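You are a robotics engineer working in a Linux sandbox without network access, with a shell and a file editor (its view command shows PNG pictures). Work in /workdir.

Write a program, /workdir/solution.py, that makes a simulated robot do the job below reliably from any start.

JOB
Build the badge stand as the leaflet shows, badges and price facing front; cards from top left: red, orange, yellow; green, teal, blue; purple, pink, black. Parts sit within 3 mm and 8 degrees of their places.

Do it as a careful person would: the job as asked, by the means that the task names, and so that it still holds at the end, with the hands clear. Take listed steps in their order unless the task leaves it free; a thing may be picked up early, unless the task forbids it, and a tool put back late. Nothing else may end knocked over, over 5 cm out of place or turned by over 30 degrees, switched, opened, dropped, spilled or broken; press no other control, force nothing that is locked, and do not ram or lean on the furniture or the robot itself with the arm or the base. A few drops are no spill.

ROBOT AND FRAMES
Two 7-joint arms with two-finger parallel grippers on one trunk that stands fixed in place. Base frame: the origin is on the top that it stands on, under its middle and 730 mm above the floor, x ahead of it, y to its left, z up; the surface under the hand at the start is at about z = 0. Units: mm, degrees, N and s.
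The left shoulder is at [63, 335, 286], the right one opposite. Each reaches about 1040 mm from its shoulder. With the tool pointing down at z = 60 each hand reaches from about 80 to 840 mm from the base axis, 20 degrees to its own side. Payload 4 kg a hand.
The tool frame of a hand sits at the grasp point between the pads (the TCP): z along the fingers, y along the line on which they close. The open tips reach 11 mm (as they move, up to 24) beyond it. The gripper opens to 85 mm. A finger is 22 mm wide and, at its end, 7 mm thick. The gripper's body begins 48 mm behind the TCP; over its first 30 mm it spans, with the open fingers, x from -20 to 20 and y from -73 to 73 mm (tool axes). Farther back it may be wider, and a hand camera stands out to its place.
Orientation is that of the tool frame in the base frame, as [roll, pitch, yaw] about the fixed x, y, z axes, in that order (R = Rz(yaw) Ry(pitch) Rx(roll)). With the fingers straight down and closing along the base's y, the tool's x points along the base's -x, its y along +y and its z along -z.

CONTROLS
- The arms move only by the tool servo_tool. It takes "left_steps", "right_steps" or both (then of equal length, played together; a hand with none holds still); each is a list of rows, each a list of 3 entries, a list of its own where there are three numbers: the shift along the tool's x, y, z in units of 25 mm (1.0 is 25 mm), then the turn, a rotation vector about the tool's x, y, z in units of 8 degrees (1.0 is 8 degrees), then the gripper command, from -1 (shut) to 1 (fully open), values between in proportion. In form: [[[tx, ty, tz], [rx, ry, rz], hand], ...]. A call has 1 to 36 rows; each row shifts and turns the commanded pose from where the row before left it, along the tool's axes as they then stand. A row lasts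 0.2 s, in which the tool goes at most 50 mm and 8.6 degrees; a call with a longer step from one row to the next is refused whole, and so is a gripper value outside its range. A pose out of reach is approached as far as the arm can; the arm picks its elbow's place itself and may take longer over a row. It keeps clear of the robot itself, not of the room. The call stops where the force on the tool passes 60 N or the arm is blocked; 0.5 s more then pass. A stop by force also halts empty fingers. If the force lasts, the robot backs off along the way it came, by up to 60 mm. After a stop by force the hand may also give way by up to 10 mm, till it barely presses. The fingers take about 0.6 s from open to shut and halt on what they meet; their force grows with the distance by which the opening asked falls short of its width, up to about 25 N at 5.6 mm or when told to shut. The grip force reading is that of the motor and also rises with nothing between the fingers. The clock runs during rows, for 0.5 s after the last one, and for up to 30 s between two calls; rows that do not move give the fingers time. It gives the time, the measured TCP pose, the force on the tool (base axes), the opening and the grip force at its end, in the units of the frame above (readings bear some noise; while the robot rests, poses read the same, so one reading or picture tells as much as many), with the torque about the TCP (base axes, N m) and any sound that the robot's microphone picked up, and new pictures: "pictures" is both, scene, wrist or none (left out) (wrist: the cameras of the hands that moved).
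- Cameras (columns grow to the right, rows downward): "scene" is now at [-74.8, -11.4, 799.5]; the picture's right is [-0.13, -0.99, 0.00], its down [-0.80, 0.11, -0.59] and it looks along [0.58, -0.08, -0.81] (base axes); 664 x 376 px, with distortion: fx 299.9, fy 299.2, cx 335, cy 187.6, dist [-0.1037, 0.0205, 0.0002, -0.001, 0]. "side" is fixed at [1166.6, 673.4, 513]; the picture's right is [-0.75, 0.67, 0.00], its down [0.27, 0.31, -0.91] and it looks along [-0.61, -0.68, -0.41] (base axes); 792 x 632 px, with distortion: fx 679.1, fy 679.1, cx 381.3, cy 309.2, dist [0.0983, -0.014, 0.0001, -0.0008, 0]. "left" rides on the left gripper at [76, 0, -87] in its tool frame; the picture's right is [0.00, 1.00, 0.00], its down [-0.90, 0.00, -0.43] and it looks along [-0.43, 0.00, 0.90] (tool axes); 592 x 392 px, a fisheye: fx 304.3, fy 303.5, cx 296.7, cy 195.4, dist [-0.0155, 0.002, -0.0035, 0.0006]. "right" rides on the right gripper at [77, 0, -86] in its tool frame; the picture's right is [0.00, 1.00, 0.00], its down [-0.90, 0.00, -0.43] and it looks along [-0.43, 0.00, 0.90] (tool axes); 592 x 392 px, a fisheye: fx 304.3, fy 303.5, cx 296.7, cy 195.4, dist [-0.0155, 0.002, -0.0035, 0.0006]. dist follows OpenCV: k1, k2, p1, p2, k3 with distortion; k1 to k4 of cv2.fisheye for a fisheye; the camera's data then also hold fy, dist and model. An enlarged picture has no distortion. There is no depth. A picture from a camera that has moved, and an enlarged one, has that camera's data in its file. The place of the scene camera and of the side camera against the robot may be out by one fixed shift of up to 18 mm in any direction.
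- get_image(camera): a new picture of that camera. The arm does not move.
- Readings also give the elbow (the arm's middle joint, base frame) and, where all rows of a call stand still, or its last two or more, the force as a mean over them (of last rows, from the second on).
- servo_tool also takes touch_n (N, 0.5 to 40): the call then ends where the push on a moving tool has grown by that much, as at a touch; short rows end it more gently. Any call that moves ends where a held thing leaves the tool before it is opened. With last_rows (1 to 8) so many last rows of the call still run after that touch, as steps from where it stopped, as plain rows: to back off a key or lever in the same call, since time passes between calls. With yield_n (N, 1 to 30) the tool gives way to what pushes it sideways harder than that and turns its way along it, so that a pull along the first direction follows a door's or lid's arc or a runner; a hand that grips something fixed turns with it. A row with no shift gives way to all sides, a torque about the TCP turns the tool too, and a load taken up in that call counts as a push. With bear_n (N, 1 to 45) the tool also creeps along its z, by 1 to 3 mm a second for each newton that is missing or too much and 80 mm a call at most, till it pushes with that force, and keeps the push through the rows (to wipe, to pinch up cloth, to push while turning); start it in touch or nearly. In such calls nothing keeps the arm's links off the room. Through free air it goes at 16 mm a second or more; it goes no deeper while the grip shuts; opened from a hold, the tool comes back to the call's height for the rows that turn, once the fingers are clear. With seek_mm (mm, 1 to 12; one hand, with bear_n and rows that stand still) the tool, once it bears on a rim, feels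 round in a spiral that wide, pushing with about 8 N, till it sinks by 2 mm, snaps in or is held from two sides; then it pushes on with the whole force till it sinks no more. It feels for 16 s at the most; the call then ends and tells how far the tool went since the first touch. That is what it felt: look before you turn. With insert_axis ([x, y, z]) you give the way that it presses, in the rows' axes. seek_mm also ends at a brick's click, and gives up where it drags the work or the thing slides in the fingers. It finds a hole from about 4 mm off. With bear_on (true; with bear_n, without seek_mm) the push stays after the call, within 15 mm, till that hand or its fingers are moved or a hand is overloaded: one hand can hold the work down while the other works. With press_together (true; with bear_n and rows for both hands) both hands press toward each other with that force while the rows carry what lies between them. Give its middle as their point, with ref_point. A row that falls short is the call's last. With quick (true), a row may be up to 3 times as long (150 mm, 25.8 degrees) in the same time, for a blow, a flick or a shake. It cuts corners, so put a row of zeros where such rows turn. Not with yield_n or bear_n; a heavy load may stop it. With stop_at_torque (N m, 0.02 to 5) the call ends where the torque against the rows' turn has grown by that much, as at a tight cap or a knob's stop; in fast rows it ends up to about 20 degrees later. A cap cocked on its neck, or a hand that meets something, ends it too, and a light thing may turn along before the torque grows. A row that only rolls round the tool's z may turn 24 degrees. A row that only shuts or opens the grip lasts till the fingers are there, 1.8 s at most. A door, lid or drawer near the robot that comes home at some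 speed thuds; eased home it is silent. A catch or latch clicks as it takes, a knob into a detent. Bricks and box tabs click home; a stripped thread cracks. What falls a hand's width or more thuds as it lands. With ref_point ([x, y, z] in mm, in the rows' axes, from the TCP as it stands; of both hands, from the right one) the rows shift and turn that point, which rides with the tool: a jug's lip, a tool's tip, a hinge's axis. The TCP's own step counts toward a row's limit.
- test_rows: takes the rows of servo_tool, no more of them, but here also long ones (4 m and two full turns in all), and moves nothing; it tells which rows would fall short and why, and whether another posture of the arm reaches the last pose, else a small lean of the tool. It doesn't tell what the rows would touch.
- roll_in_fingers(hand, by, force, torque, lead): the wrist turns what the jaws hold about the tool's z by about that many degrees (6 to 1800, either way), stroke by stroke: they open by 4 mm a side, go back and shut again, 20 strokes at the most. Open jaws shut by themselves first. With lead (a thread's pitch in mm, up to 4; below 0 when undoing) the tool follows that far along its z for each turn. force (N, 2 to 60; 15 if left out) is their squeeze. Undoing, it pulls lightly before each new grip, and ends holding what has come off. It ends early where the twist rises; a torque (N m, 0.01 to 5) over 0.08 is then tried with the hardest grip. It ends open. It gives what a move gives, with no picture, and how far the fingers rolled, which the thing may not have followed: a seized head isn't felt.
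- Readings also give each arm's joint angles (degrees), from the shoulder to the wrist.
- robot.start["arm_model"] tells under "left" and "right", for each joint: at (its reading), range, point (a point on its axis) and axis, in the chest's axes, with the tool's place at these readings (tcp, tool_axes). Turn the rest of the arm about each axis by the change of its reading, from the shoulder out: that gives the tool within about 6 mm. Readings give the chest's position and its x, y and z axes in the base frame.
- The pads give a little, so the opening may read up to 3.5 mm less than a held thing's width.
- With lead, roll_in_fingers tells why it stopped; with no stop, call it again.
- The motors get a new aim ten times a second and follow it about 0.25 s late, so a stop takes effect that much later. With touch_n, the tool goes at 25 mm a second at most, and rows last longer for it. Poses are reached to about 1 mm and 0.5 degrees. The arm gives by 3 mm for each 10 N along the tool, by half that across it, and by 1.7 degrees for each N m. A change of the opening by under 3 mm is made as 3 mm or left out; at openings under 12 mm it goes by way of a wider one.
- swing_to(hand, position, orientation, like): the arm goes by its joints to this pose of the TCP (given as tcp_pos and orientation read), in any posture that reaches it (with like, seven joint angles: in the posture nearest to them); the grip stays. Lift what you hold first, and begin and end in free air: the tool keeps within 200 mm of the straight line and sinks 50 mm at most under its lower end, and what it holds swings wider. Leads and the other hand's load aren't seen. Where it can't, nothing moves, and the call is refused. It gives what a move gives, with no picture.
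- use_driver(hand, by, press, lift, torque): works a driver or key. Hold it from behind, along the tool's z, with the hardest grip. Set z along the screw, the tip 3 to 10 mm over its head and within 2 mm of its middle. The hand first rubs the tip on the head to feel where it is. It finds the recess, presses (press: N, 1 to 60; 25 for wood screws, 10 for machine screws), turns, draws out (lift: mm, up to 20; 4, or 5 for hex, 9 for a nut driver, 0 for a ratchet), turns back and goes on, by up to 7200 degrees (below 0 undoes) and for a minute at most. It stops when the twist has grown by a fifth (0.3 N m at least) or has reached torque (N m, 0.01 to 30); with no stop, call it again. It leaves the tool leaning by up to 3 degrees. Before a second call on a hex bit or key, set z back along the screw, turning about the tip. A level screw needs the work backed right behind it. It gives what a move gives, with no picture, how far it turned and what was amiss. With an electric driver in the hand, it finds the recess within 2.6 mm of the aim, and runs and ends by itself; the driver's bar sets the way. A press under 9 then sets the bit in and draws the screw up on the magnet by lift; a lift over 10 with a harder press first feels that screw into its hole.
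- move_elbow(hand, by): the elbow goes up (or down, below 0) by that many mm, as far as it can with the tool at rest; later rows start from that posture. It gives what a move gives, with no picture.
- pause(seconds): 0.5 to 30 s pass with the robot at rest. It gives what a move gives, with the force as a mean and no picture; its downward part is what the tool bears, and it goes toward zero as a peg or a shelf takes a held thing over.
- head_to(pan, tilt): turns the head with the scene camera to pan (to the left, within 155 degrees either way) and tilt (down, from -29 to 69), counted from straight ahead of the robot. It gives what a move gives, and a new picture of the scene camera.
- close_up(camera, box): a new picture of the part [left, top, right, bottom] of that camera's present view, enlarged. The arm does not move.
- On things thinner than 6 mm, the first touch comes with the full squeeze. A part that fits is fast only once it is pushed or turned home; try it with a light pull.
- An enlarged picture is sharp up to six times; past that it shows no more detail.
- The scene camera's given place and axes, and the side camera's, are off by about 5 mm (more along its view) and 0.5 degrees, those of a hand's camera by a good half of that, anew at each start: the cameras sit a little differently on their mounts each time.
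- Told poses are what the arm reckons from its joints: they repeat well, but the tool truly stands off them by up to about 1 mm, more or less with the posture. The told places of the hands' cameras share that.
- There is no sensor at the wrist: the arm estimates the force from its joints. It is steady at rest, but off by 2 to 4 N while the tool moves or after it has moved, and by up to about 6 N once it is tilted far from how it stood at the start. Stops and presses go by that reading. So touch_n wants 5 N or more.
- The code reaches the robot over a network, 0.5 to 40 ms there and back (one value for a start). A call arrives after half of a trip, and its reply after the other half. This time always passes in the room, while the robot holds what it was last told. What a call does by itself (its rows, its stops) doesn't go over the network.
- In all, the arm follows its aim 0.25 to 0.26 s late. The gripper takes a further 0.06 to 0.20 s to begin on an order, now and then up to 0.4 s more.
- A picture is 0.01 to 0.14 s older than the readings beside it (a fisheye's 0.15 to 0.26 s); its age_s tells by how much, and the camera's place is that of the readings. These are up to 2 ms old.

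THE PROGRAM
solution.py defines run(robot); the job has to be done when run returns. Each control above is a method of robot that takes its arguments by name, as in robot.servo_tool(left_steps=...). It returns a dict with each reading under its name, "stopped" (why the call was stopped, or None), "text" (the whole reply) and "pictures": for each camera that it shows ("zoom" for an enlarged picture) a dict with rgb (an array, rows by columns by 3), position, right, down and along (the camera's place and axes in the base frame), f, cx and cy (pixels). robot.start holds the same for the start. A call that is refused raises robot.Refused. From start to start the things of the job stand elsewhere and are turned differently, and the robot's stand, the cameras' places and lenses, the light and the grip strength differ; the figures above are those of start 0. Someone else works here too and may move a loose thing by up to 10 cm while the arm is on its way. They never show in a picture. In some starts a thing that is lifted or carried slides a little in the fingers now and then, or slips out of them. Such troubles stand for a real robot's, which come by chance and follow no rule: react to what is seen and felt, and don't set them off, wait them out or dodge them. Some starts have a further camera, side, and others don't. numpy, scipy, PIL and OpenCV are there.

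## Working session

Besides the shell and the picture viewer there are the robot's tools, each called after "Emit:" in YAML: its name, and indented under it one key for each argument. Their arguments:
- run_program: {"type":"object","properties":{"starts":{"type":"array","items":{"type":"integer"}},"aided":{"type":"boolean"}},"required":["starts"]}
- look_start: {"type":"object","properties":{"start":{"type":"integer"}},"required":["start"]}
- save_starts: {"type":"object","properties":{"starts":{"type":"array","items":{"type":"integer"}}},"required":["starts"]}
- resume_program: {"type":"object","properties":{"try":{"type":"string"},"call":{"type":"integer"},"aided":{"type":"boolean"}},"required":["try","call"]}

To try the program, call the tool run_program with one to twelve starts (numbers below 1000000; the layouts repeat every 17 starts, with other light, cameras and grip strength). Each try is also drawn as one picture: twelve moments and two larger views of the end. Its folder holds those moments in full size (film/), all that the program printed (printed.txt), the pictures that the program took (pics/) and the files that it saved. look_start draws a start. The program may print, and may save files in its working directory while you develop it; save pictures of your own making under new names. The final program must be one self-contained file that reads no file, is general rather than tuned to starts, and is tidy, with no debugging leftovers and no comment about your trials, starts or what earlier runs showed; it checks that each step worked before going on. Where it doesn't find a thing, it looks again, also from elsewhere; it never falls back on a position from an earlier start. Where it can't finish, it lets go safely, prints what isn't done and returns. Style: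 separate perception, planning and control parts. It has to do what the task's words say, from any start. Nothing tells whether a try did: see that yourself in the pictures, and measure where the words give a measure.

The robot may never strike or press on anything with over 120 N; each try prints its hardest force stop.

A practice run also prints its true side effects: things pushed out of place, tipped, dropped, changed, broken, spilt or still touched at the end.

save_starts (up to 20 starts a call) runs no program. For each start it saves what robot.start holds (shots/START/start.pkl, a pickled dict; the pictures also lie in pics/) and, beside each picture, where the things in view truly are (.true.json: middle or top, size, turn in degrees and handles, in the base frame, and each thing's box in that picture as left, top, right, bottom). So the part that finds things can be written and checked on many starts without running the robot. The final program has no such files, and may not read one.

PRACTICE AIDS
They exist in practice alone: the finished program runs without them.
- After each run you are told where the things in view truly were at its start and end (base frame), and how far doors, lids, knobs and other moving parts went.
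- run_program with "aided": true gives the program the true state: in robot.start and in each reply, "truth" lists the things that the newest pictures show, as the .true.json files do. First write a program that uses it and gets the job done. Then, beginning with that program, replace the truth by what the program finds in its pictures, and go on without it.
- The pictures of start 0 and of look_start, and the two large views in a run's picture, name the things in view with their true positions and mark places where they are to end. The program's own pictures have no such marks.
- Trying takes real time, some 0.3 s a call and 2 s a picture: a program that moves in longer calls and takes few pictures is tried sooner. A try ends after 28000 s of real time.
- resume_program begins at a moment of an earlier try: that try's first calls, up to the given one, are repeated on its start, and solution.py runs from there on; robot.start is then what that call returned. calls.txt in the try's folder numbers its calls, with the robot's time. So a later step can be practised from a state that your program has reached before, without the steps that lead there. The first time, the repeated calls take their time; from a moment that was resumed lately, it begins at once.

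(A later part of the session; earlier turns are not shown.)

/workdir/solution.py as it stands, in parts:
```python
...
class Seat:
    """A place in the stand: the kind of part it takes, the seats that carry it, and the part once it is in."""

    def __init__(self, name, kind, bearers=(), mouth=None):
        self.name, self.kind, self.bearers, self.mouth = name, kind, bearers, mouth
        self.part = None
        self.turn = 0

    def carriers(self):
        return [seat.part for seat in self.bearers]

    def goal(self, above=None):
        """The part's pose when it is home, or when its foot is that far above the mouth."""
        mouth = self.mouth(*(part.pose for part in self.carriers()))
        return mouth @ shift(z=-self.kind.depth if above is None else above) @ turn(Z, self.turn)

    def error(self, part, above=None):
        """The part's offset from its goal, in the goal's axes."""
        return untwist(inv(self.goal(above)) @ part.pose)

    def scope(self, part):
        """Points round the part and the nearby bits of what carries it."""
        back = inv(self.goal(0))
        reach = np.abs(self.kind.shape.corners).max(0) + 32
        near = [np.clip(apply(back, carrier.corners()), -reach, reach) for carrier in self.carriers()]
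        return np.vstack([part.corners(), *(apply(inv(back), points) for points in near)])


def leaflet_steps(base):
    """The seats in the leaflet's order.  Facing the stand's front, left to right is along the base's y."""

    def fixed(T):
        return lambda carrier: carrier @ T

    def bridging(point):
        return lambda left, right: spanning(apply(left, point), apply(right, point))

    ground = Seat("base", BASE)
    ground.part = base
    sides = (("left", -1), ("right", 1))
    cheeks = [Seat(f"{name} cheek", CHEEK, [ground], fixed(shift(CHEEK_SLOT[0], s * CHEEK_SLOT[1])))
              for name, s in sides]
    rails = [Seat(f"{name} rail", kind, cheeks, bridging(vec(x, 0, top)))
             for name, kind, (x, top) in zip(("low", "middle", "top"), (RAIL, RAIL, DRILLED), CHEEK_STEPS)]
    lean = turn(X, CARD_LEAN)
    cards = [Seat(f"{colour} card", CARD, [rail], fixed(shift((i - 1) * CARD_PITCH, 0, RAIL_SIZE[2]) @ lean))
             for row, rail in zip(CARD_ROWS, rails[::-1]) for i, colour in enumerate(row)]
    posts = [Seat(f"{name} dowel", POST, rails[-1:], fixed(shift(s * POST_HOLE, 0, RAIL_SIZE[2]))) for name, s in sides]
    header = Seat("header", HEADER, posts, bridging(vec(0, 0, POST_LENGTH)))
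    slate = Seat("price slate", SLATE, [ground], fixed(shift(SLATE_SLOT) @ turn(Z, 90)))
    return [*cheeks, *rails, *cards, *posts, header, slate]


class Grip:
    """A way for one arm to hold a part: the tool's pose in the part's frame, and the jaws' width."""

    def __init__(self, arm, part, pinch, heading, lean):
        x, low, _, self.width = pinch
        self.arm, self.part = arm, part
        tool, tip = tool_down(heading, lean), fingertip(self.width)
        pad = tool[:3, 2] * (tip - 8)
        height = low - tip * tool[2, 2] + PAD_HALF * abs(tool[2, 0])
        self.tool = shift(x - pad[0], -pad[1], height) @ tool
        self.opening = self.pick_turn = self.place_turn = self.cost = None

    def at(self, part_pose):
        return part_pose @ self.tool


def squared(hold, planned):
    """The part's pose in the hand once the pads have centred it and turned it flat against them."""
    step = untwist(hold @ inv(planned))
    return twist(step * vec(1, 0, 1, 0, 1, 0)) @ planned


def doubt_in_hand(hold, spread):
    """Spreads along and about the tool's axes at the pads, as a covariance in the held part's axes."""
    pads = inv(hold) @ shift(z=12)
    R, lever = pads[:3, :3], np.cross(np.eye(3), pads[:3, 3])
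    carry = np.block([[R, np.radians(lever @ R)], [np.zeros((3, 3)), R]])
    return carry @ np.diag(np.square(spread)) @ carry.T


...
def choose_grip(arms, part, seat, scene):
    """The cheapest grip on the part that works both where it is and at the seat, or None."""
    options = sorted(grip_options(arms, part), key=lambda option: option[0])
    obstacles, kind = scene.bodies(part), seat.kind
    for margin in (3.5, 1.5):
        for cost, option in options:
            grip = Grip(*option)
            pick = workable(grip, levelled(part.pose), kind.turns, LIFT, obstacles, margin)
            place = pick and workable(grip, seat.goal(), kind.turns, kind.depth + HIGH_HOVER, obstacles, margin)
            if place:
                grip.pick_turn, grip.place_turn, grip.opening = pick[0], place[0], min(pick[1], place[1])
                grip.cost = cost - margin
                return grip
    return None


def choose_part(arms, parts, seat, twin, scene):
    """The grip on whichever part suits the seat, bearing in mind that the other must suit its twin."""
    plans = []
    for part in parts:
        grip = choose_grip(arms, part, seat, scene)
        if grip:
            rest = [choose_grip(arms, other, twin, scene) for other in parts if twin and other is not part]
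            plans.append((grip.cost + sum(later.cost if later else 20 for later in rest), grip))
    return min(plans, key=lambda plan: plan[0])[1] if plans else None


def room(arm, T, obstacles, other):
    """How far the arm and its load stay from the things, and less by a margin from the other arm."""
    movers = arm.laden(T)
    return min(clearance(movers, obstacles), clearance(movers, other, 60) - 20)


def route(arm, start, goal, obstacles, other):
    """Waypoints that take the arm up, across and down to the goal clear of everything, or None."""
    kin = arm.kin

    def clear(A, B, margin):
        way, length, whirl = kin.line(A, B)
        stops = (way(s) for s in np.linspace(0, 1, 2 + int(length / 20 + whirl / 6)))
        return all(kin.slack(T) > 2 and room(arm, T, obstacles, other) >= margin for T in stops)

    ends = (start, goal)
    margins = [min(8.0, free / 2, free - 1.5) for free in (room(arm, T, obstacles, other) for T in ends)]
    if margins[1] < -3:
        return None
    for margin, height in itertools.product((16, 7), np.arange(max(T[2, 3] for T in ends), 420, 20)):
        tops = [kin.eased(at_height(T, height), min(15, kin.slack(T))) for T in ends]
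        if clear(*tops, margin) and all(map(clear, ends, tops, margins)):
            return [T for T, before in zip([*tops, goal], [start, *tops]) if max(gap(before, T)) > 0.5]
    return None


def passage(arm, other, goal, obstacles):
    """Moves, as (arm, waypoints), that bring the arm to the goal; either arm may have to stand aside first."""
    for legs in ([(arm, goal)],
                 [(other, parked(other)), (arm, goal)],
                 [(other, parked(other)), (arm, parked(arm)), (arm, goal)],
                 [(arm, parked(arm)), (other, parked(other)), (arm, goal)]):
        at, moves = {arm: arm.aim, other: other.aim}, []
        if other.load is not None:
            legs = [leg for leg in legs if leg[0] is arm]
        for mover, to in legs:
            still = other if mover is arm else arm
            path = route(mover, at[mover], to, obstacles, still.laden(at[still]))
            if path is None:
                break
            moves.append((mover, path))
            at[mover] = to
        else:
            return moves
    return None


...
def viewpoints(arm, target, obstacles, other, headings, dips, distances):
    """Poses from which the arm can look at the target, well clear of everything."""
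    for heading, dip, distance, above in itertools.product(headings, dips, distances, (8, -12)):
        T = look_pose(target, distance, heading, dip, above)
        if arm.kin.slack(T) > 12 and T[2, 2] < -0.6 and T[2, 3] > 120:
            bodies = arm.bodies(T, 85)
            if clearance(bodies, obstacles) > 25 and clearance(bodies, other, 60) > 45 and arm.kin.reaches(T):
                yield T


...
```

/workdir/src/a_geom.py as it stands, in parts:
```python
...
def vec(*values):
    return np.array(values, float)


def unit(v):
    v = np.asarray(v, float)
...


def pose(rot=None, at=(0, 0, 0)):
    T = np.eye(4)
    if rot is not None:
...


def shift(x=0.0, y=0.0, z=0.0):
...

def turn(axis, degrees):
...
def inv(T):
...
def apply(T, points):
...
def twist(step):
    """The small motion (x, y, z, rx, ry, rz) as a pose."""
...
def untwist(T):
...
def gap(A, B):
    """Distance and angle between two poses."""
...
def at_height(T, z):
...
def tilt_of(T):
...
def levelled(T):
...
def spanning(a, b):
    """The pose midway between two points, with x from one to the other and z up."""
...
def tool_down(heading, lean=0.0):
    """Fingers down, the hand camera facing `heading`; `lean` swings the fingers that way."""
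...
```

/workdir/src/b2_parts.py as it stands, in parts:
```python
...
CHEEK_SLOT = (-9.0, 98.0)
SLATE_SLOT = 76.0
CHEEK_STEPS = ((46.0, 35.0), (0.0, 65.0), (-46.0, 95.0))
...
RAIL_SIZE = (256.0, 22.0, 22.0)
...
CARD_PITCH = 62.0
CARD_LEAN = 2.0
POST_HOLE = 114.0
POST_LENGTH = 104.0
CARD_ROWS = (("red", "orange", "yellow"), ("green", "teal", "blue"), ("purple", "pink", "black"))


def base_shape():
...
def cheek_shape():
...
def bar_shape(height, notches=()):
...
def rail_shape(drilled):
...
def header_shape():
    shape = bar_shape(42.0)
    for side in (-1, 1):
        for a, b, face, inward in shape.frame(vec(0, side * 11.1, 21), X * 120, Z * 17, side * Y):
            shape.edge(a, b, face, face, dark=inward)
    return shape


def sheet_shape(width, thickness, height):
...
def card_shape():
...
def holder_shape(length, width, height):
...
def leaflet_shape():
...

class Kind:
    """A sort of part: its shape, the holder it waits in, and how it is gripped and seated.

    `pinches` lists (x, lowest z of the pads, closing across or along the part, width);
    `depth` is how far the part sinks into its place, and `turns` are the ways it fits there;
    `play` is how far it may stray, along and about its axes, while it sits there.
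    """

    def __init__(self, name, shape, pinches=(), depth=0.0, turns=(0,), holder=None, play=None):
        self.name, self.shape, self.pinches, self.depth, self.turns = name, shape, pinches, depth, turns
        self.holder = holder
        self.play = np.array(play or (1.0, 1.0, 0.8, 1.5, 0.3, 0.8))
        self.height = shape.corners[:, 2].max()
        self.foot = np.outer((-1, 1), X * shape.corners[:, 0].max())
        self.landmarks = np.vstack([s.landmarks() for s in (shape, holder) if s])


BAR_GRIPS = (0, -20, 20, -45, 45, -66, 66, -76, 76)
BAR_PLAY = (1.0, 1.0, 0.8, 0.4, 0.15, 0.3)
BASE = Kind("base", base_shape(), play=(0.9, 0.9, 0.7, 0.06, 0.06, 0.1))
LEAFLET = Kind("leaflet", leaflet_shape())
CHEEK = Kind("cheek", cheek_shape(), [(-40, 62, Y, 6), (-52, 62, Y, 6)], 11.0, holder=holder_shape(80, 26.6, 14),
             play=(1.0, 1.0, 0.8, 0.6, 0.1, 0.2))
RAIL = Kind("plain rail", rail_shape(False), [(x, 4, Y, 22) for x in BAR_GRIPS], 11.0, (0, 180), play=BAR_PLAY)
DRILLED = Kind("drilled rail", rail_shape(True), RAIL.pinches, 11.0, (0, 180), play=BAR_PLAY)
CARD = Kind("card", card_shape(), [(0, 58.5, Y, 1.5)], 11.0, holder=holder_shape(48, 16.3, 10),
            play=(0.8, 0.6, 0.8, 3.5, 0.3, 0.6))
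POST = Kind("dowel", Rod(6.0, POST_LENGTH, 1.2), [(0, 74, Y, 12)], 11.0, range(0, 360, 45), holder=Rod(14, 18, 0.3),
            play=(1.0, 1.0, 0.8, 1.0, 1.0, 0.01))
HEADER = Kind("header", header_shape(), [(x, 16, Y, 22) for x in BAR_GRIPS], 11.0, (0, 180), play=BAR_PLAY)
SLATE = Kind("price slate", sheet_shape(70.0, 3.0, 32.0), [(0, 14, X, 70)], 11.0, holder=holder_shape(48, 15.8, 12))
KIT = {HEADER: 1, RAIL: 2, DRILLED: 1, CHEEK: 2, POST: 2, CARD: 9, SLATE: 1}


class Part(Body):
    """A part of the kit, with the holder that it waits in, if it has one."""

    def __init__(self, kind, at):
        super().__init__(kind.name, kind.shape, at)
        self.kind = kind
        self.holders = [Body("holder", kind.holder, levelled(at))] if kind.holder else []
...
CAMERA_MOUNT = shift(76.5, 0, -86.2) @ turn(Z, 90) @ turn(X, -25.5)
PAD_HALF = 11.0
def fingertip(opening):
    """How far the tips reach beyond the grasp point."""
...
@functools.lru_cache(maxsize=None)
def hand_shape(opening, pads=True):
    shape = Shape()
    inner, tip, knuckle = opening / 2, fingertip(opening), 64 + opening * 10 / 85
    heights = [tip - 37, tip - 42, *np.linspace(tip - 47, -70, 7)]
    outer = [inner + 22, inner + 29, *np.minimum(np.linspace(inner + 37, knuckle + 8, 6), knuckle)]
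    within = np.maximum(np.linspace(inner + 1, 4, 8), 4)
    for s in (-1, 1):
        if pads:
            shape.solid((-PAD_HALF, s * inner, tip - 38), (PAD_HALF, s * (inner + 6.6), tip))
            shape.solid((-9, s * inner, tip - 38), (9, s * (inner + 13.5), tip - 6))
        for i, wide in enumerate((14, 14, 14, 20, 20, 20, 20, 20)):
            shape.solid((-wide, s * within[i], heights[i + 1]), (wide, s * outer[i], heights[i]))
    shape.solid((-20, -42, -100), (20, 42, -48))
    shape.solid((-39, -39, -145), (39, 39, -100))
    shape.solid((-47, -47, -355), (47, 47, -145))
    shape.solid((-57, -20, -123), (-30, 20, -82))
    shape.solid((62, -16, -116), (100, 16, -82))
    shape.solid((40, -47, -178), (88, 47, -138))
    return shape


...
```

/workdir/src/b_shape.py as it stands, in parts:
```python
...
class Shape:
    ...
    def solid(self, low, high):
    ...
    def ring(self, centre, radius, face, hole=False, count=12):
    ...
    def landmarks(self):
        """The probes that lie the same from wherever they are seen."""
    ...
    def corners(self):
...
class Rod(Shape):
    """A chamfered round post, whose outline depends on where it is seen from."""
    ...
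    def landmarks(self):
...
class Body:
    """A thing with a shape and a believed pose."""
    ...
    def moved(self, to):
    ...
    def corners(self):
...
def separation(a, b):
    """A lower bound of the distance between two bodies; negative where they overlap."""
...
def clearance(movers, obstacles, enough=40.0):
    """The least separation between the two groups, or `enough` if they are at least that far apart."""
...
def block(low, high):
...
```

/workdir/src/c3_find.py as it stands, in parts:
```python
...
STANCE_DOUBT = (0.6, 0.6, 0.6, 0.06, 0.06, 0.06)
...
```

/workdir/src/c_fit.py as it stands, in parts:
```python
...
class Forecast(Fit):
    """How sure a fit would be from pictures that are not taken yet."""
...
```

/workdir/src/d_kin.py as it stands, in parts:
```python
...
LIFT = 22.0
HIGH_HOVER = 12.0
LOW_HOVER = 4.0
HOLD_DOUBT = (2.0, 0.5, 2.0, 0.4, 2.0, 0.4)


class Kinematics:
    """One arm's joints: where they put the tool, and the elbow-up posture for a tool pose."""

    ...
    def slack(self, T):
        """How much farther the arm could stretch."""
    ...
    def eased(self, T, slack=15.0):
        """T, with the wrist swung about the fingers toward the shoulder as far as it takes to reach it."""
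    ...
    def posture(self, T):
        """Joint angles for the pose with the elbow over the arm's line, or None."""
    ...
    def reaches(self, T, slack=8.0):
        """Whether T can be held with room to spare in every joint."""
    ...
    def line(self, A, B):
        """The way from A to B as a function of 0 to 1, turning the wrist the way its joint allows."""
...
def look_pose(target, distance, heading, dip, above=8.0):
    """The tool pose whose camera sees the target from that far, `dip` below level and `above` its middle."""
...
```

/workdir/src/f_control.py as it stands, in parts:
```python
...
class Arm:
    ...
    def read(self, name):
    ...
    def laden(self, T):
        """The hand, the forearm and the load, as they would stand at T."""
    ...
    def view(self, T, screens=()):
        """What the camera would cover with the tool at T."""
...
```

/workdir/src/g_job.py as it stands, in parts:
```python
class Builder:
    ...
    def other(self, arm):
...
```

View /tmp/m.png

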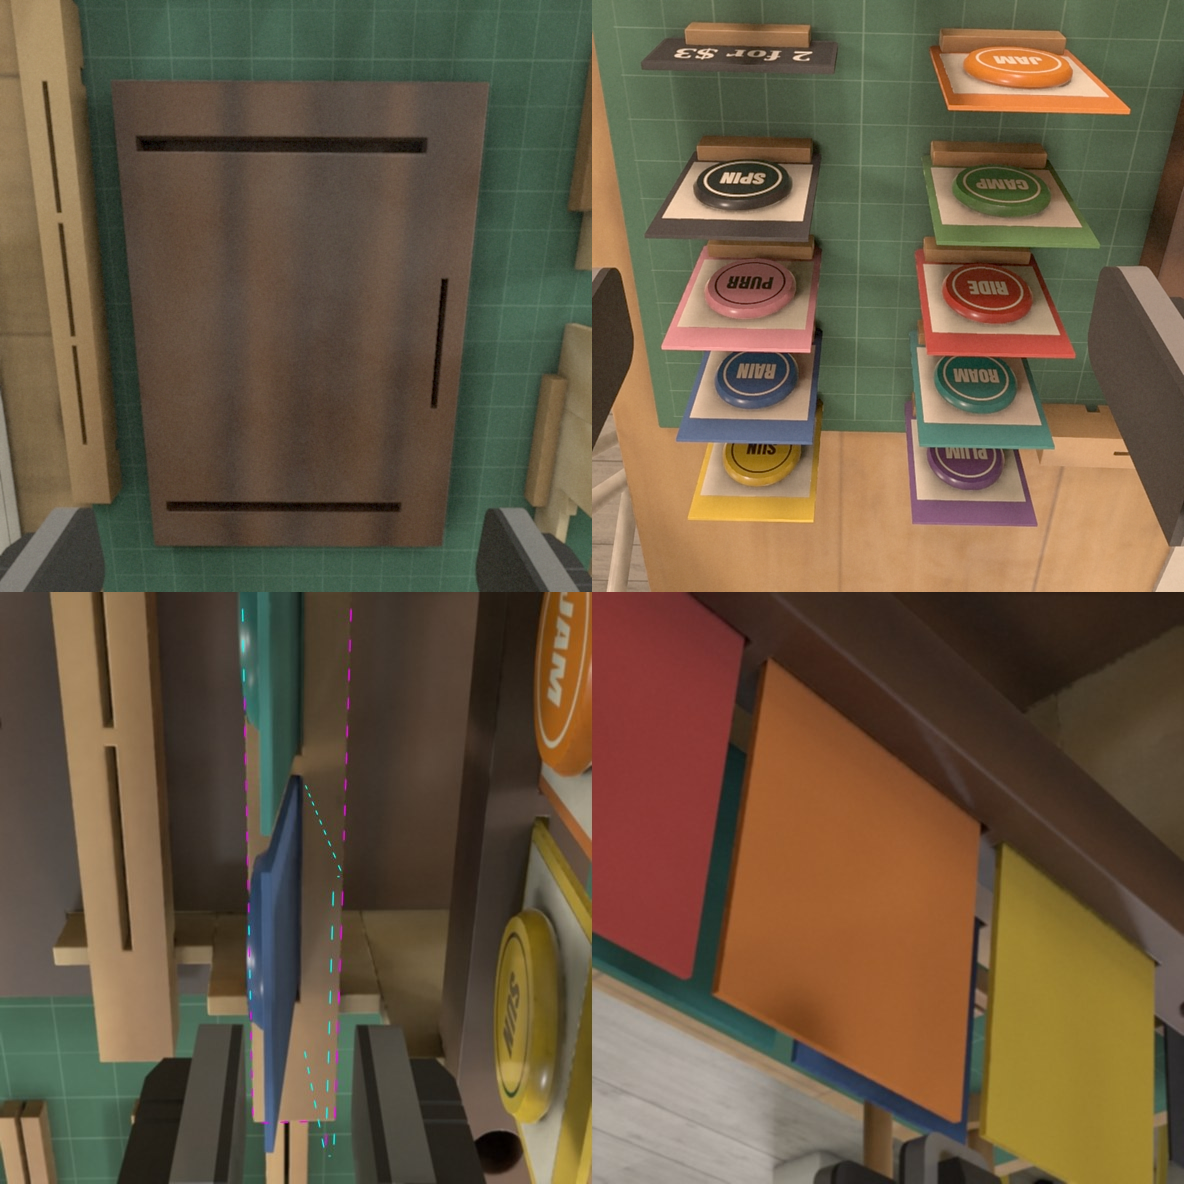

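```bash
cd /workdir && cp -r src src_v1 && python3 - <<'E'
import re
p='src/b2_parts.py';s=open(p).read()
a=s.index('class Kind:');b=s.index('# ====',a)
s=s[:a]+'''class Kind:
    """A sort of part: its shape, the holder it waits in, and how it is gripped and seated.

    pinches  grips from above that leave the foot free: (x, lowest z of the pads, closing axis, width)
    clasps   grips for a part that lies anyhow: (middle, closing axis, width)
    depth    how far it sinks into its place
    turns    the ways round that it fits there
    play     how far it may stray there, along and about its axes
    slump    how far it tips forward there once it is let go
    flips    other ways to lie that have the same outline: (axis, angle)
    """

    def __init__(self, name, shape, pinches=(), clasps=(), depth=11.0, turns=(0,), holder=None,
                 play=(1.0, 1.0, 0.8, 1.5, 0.3, 0.8), slump=0.0, flips=()):
        self.name, self.shape, self.pinches, self.clasps, self.holder = name, shape, pinches, clasps, holder
        self.depth, self.turns, self.play, self.slump = depth, turns, np.array(play), slump
        self.height = shape.corners[:, 2].max()
        self.middle = Z * self.height / 2
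        self.flips = [shift(*self.middle) @ turn(axis, angle) @ shift(*-self.middle) for axis, angle in flips]
        self.foot = np.outer((-1, 1), X * (0 if isinstance(shape, Rod) else shape.corners[:, 0].max()))
        self.landmarks = np.vstack([s.landmarks() for s in (shape, holder) if s])


def bar_kind(name, shape, height, low, depth, rolls):
    places = (0, -20, 20, -45, 45, -66, 66, -76, 76)
    clasps = [((x, 0, height / 2), axis, width) for x in places for axis, width in ((Y, RAIL_SIZE[1]), (Z, height))]
    return Kind(name, shape, [(x, low, Y, RAIL_SIZE[1]) for x in places], clasps, depth, (0, 180),
                play=(1.0, 1.0, 0.8, 0.4, 0.15, 0.3), flips=[(X, roll) for roll in rolls])


HALF_TURNS = ((X, 180), (Y, 180), (Z, 180))
BASE = Kind("base", base_shape(), play=(0.9, 0.9, 0.7, 0.06, 0.06, 0.1))
LEAFLET = Kind("leaflet", leaflet_shape())
CHEEK = Kind("cheek", cheek_shape(), [(-40, 62, Y, 6), (-52, 62, Y, 6)],
             [((17, 0, 32.5), Z, 65), ((30, 0, 17.5), Z, 35), *(((x, 0, 18), Y, 6) for x in (-52, 0, 52))],
             holder=holder_shape(80, 26.6, 14), play=(1.0, 1.0, 0.8, 0.6, 0.1, 0.2))
RAIL = bar_kind("plain rail", rail_shape(False), RAIL_SIZE[2], 4, 11.0, (90, 180, 270))
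DRILLED = bar_kind("drilled rail", rail_shape(True), RAIL_SIZE[2], 4, 11.0, (90, 180, 270))
HEADER = bar_kind("header", header_shape(), HEADER_HEIGHT, 16, 16.0, (180,))
CARD = Kind("card", card_shape(), [(0, 58.5, Y, 1.5)],
            [*(((0, 0, z), X, 56) for z in (35, 25, 45)), ((0, -2.6, 36), X, 38),
             *(((x, 0, z), Y, 1.5) for x, z in ((0, 5), (-22, 6), (22, 6), (-22, 64), (22, 64)))],
            holder=holder_shape(48, 16.3, 10), play=(0.8, 0.6, 0.8, 2.0, 0.3, 0.6), slump=4.0, flips=HALF_TURNS)
POST = Kind("dowel", Rod(6.0, POST_LENGTH, 1.2), [(0, 74, Y, 12)], [((0, 0, z), Y, 12) for z in (45, 25)], 16.0,
            range(0, 360, 45), holder=Rod(14, 18, 0.3), play=(1.0, 1.0, 0.8, 1.0, 1.0, 0.01))
SLATE = Kind("price slate", sheet_shape(70.0, 3.0, 32.0), [(0, 14, X, 70)],
             [*(((x, 0, 16), Z, 32) for x in (0, -12, 12)), ((0, 0, 16), Y, 3)], 9.0,
             holder=holder_shape(48, 15.8, 12), flips=HALF_TURNS)
KIT = {HEADER: 1, RAIL: 2, DRILLED: 1, CHEEK: 2, POST: 2, CARD: 9, SLATE: 1}


class Part(Body):
    """A part of the kit, with the holder that it came in, if it has one."""

    def __init__(self, kind, at):
        super().__init__(kind.name, kind.shape, at)
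        self.kind = kind
        self.holders = [Body("holder", kind.holder, levelled(at))] if kind.holder else []
        self.tint = None
        self.portrait = None

    @property
    def middle(self):
        return apply(self.pose, self.kind.middle)

    @property
    def stands(self):
        """Whether it stands on its foot in a slot or a hole, where the fingers will set it straight."""
        return self.kind.holder is not None and tilt_of(self.pose) < 9

    @property
    def gripped(self):
        """The pose that it takes between the fingers."""
        return levelled(self.pose) if self.stands else self.pose


'''+s[b:]
s=s.replace('POST_LENGTH = 104.0\n','POST_LENGTH = 104.0\nHEADER_HEIGHT = 42.0\n')
s=s.replace('''    shape = bar_shape(42.0)
    for side in (-1, 1):
''','''    shape = bar_shape(HEADER_HEIGHT)
    for side in (-1, 1):
        shape.ring(vec(side * POST_HOLE, 0, 0), 6.1, -Z, hole=True)
''')
s=s.replace('def hand_shape(opening, pads=True):','def hand_shape(opening):')
s=s.replace('''        if pads:
            shape.solid((-PAD_HALF, s * inner, tip - 38), (PAD_HALF, s * (inner + 6.6), tip))
            shape.solid((-9, s * inner, tip - 38), (9, s * (inner + 13.5), tip - 6))
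''','''        shape.solid((-PAD_HALF, s * inner, tip - 38), (PAD_HALF, s * (inner + 6.6), tip))
        shape.solid((-9, s * inner, tip - 38), (9, s * (inner + 13.5), tip - 6))
''')
open(p,'w').write(s)
E
cat > src/e_plan.py <<'E'
class Seat:
    """A place in the stand: the kind of part it takes, the seats that carry it, and the part once it is in."""

    def __init__(self, name, kind, bearers=(), mouth=None):
        self.name, self.kind, self.bearers, self.mouth = name, kind, bearers, mouth
        self.part = None

    def carriers(self):
        return [seat.part for seat in self.bearers]

    def suits(self, part):
        return part.kind is self.kind and (part.kind is not CARD or part.name == self.name)

    def goal(self, above=None):
        """The part's pose when it is home, or when its foot is that far above the mouth."""
        mouth = self.mouth(*(part.pose for part in self.carriers()))
        return mouth @ shift(z=-self.kind.depth if above is None else above)

    def rest(self):
        return self.goal() @ turn(X, self.kind.slump)

    def height(self, part):
        """How far the part's foot is above the mouth."""
        return (inv(self.goal(0)) @ part.pose)[2, 3]

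    def take(self, part):
        """Counts the part as built in if it sits here within the tolerance, and tells whether it does."""
        for angle in self.kind.turns:
            error = inv(self.rest()) @ part.pose @ turn(Z, angle)
            miss = np.linalg.norm(apply(error, self.kind.foot) - self.kind.foot, axis=1).max()
            if miss < SEATED_MM and tilt_of(error) < SEATED_DEGREES:
                self.part, part.pose = part, part.pose @ turn(Z, angle)
                return True
        return False

    def scope(self, part):
        """Points round the part and the nearby bits of what carries it."""
        back = inv(self.goal(0))
        reach = np.abs(self.kind.shape.corners).max(0) + 32
        near = [np.clip(apply(back, carrier.corners()), -reach, reach) for carrier in self.carriers()]
        return np.vstack([part.corners(), *(apply(inv(back), points) for points in near)])


def leaflet_steps(base):
    """The leaflet's steps, each a list of seats.  Facing the stand's front, left to right is along the base's y."""

    def fixed(T):
        return lambda carrier: carrier @ T

    def bridging(point):
        return lambda left, right: spanning(apply(left, point), apply(right, point))

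    ground = Seat("base", BASE)
    ground.part = base
    sides = (("left", -1), ("right", 1))
    cheeks = [Seat(f"{name} cheek", CHEEK, [ground], fixed(shift(CHEEK_SLOT[0], s * CHEEK_SLOT[1])))
              for name, s in sides]
    rails = [Seat(f"{name} rail", kind, cheeks, bridging(vec(x, 0, top)))
             for name, kind, (x, top) in zip(("low", "middle", "top"), (RAIL, RAIL, DRILLED), CHEEK_STEPS)]
    lean = turn(X, CARD_LEAN)
    cards = [[Seat(f"{colour} card", CARD, [rail], fixed(shift((i - 1) * CARD_PITCH, 0, RAIL_SIZE[2]) @ lean))
              for i, colour in enumerate(row)] for row, rail in zip(CARD_ROWS, rails[::-1])]
    posts = [Seat(f"{name} dowel", POST, rails[-1:], fixed(shift(s * POST_HOLE, 0, RAIL_SIZE[2]))) for name, s in sides]
    header = Seat("header", HEADER, posts, bridging(vec(0, 0, POST_LENGTH)))
    slate = Seat("price slate", SLATE, [ground], fixed(shift(SLATE_SLOT) @ turn(Z, 90)))
    return [cheeks, rails[:2], rails[2:], *cards, posts, [header], [slate]]


class Grip:
    """A way for one arm to hold a part: the tool's pose in the part's frame, and the jaws' width."""

    def __init__(self, arm, part, tool, width, cost):
        self.arm, self.part, self.tool, self.width, self.cost = arm, part, tool, width, cost
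        self.opening = width + 2 * JAW_ROOM[0]
        self.spin = 0

    @property
    def delicate(self):
        """Whether it takes a card by its edges, which must be held but not squeezed."""
        return self.part.kind is CARD and self.width > 50

    def at(self, part_pose):
        return part_pose @ self.tool

    def turned(self, degrees):
        """The same grip on a part that looks alike when turned by that much."""
        grip = copy.copy(self)
        grip.tool = turn(Z, degrees) @ self.tool
        return grip

    def straddles(self):
        """Whether nothing but the pads' faces meets the part."""
        hand = Body("hand", hand_shape(math.ceil(self.width + 1)), self.tool)
        return separation(hand, self.part.moved(np.eye(4))) > 0.2

    def fit_opening(self, poses, obstacles, margin):
        """Narrows the opening until the hand keeps the margin at these poses; tells whether it does."""
        kin = self.arm.kin
        if all(kin.slack(T) > 6 for T in poses) and kin.reaches(poses[0]) and kin.reaches(poses[-1], 6):
            for opening in (self.width + 2 * room for room in JAW_ROOM):
                if opening <= self.opening and all(clearance(self.arm.bodies(T, opening), obstacles) >= margin
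                                                   for T in poses):
                    self.opening = opening
                    return True
        return False


def backed(T, by):
    """The tool pose drawn back as nearly upward as the open pads can slide."""
    return shift(*by * unit(Z - T[2, 1] * T[:3, 1])) @ T


def squared(hold, planned):
    """The part's pose in the hand once the pads have centred it and turned it flat against them."""
    step = untwist(hold @ inv(planned))
    return twist(step * vec(1, 0, 1, 0, 1, 0)) @ planned


def doubt_in_hand(hold, spread):
    """Spreads along and about the tool's axes at the pads, as a covariance in the held part's axes."""
    pads = inv(hold) @ shift(z=12)
    R, lever = pads[:3, :3], np.cross(np.eye(3), pads[:3, 3])
    carry = np.block([[R, np.radians(lever @ R)], [np.zeros((3, 3)), R]])
    return carry @ np.diag(np.square(spread)) @ carry.T


def seating_grips(arms, part, seat):
    """Grips that leave the foot free, best first: upright, central, by the nearer arm, its camera on the outside."""
    grips, usual, goal = [], part.kind.pinches[0][0], seat.goal()
    for arm, pinch, flip, lean in itertools.product(arms, part.kind.pinches, (0, 180), range(-45, 46, 5)):
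        x, low, axis, width = pinch
        tool, tip = tool_down(flip + (90 if axis is X else 0), lean), fingertip(width)
        pad = tool[:3, 2] * (tip - 8)
        tool = shift(x - pad[0], -pad[1], low - tip * tool[2, 2] + PAD_HALF * abs(tool[2, 0])) @ tool
        cost = abs(lean) / 8 + abs(x - usual) / 25 - arm.sign * (part.pose[1, 3] / 150 + 0.2 * (goal @ tool)[1, 0])
        grips.append(Grip(arm, part, tool, width, cost))
    return sorted(grips, key=lambda grip: grip.cost)


def handiest(grip, at):
    """The turns that leave the part alike, first those with the camera toward the robot and the most reach left."""
    poses = {angle: grip.turned(angle).at(at) for angle in grip.part.kind.turns}
    return sorted(poses, key=lambda angle: poses[angle][0, 0] - grip.arm.kin.slack(poses[angle]) / 100)


def for_seat(grip, seat, obstacles, margin):
    """The grip, turned so that the hand can set the part into the seat, or None."""
    for angle in handiest(grip, seat.goal()):
        turned = grip.turned(angle)
        poses = [turned.at(seat.goal(above)) for above in (None, HIGH_HOVER)]
        if turned.fit_opening(poses, obstacles, margin) and turned.straddles():
            return turned
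    return None


def choose_grip(arms, part, seat, scene):
    """The cheapest grip on the part that works both where it is and at the seat, or None."""
    options = [grip for grip in seating_grips(arms, part, seat) if grip.at(part.gripped)[2, 2] < -0.5]
    obstacles = scene.bodies(part) + scene.ground
    for margin, option in itertools.product((3.5, 1.5), options):
        grip = for_seat(option, seat, obstacles, margin)
        for spin in handiest(grip, part.gripped) if grip else ():
            T = grip.turned(spin).at(part.gripped)
            if grip.fit_opening([T, backed(T, LIFT)], obstacles, margin):
                grip.spin, grip.cost = spin, grip.cost - margin
                return grip
    return None


def choose_part(arms, parts, seat, twin, scene):
    """The grip on whichever part suits the seat, bearing in mind that the other must suit its twin."""
    plans = []
    for part in parts:
        grip = choose_grip(arms, part, seat, scene)
        if grip:
            rest = [choose_grip(arms, other, twin, scene) for other in parts if twin and other is not part]
            plans.append((grip.cost + sum(later.cost if later else 20 for later in rest), grip))
    return min(plans, key=lambda plan: plan[0])[1] if plans else None


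def room(arm, T, obstacles, other):
    """How far the arm and its load stay from the things, and less by a margin from the other arm."""
    movers = arm.laden(T)
    return min(clearance(movers, obstacles), clearance(movers, other, 60) - 20)


def route(arm, start, goal, obstacles, other):
    """Waypoints that take the arm up, across and down to the goal clear of everything, or None."""
    kin = arm.kin

    def clear(A, B, margin):
        way, length, whirl = kin.line(A, B)
        stops = (way(s) for s in np.linspace(0, 1, 2 + int(length / 20 + whirl / 6)))
        return all(kin.slack(T) > 2 and room(arm, T, obstacles, other) >= margin for T in stops)

    ends = (start, goal)
    margins = [min(8.0, free / 2, free - 1.5) for free in (room(arm, T, obstacles, other) for T in ends)]
    if margins[1] < -3:
        return None
    for margin, height in itertools.product((16, 7), np.arange(max(T[2, 3] for T in ends), 420, 20)):
        tops = [kin.eased(at_height(T, height), min(15, kin.slack(T))) for T in ends]
        if clear(*tops, margin) and all(map(clear, ends, tops, margins)):
            return [T for T, before in zip([*tops, goal], [start, *tops]) if max(gap(before, T)) > 0.5]
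    return None


def passage(arm, other, goal, obstacles):
    """Moves, as (arm, waypoints), that bring the arm to the goal; either arm may have to stand aside first."""
    for legs in ([(arm, goal)],
                 [(other, parked(other)), (arm, goal)],
                 [(other, parked(other)), (arm, parked(arm)), (arm, goal)],
                 [(arm, parked(arm)), (other, parked(other)), (arm, goal)]):
        at, moves = {arm: arm.aim, other: other.aim}, []
        if other.load is not None:
            legs = [leg for leg in legs if leg[0] is arm]
        for mover, to in legs:
            still = other if mover is arm else arm
            path = route(mover, at[mover], to, obstacles, still.laden(at[still]))
            if path is None:
                break
            moves.append((mover, path))
            at[mover] = to
        else:
            return moves
    return None


def parked(arm):
    return shift(480, arm.sign * 400, 330) @ tool_down(-arm.sign * 90)


def viewpoints(arm, target, obstacles, other, headings, dips, distances):
    """Poses from which the arm can look at the target, well clear of everything."""
    for heading, dip, distance, above in itertools.product(headings, dips, distances, (8, -12)):
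        T = look_pose(target, distance, heading, dip, above)
        if arm.kin.slack(T) > 12 and T[2, 2] < -0.6 and T[2, 3] > 120:
            bodies = arm.bodies(T, 85)
            if clearance(bodies, obstacles) > 25 and clearance(bodies, other, 60) > 45 and arm.kin.reaches(T):
                yield T


def lookouts(observer, grip, at, companions, passing, obstacles):
    """Poses for the observer, sorted by how well they and the worker's camera pin down the part at that pose.

    They keep clear of the worker there and at the poses that it will be `passing`.
    """
    worker, part, T = grip.arm, grip.part.moved(at), grip.at(at)
    at_work = worker.bodies(T, grip.width)
    busy = [body for tool in (T, *passing) for body in worker.bodies(tool, 40)]

    def doubt(lookout):
        views = [worker.view(T, at_work), observer.view(lookout, at_work + observer.bodies(lookout, 85))]
        free = {part: doubt_in_hand(inv(grip.tool), HOLD_DOUBT), views[1].stance: STANCE_DOUBT}
        return Forecast(views, [part, *companions], free, obstacles).doubt(part, grip.part.kind.foot)

    headings = -observer.sign * np.arange(30, 211, 20)
    options = [(doubt(lookout), lookout) for lookout in viewpoints(observer, at[:3, 3], [*obstacles, part], busy,
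                                                                   headings, (35, 50, 65), (240, 320, 400, 500))]
    stay = observer.bodies(observer.aim, 85)
    if clearance(stay, [*obstacles, part]) > 25 and clearance(stay, busy, 60) > 45:
        options.append((0.85 * doubt(observer.aim), observer.aim))
    return [lookout for _, lookout in sorted(options, key=lambda option: option[0])][:6] + [parked(observer)]


def ring_of_views(arms, target, obstacles, count):
    """Poses, for each arm, that between them see the target from sides as different as can be."""
    options = [(arm, T) for arm in arms
               for T in viewpoints(arm, target, obstacles, [], range(0, 360, 30), (45, 62, 80), (260, 330, 430))]
    eyes = np.array([apply(T, CAMERA_MOUNT[:3, 3]) - target for _, T in options]).reshape(-1, 3)
    novelty, chosen = np.full(len(options), 0.8), []
    for _ in range(min(count, len(options))):
        chosen.append(np.argmax(novelty - np.linalg.norm(eyes, axis=1) / 900 + unit(eyes)[:, 2] / 4))
        novelty = np.minimum(novelty, np.linalg.norm(unit(eyes) - unit(eyes[chosen[-1]]), axis=1))
    return {arm: sorted((options[i][1] for i in chosen if options[i][0] is arm),
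                        key=lambda T: arm.kin.posture(T)[6]) for arm in arms}
E
python3 - <<'E'
p='/workdir/src/d_kin.py';s=open(p).read()
s=s.replace('HOLD_DOUBT = (2.0, 0.5, 2.0, 0.4, 2.0, 0.4)\n','HOLD_DOUBT = (2.0, 0.5, 2.0, 0.4, 2.0, 0.4)\nJAW_ROOM = (7.5, 5.5, 4.0)\nSEATED_MM = 2.5\nSEATED_DEGREES = 6.0\n')
open(p,'w').write(s)
E
grep -n "sorted(options, key=lambda option: -option" src_v1/e_plan.py
```

```text
96:    for turn_, T in sorted(options, key=lambda option: -option[1][0, 0] - kin.slack(option[1]) / 100):
```

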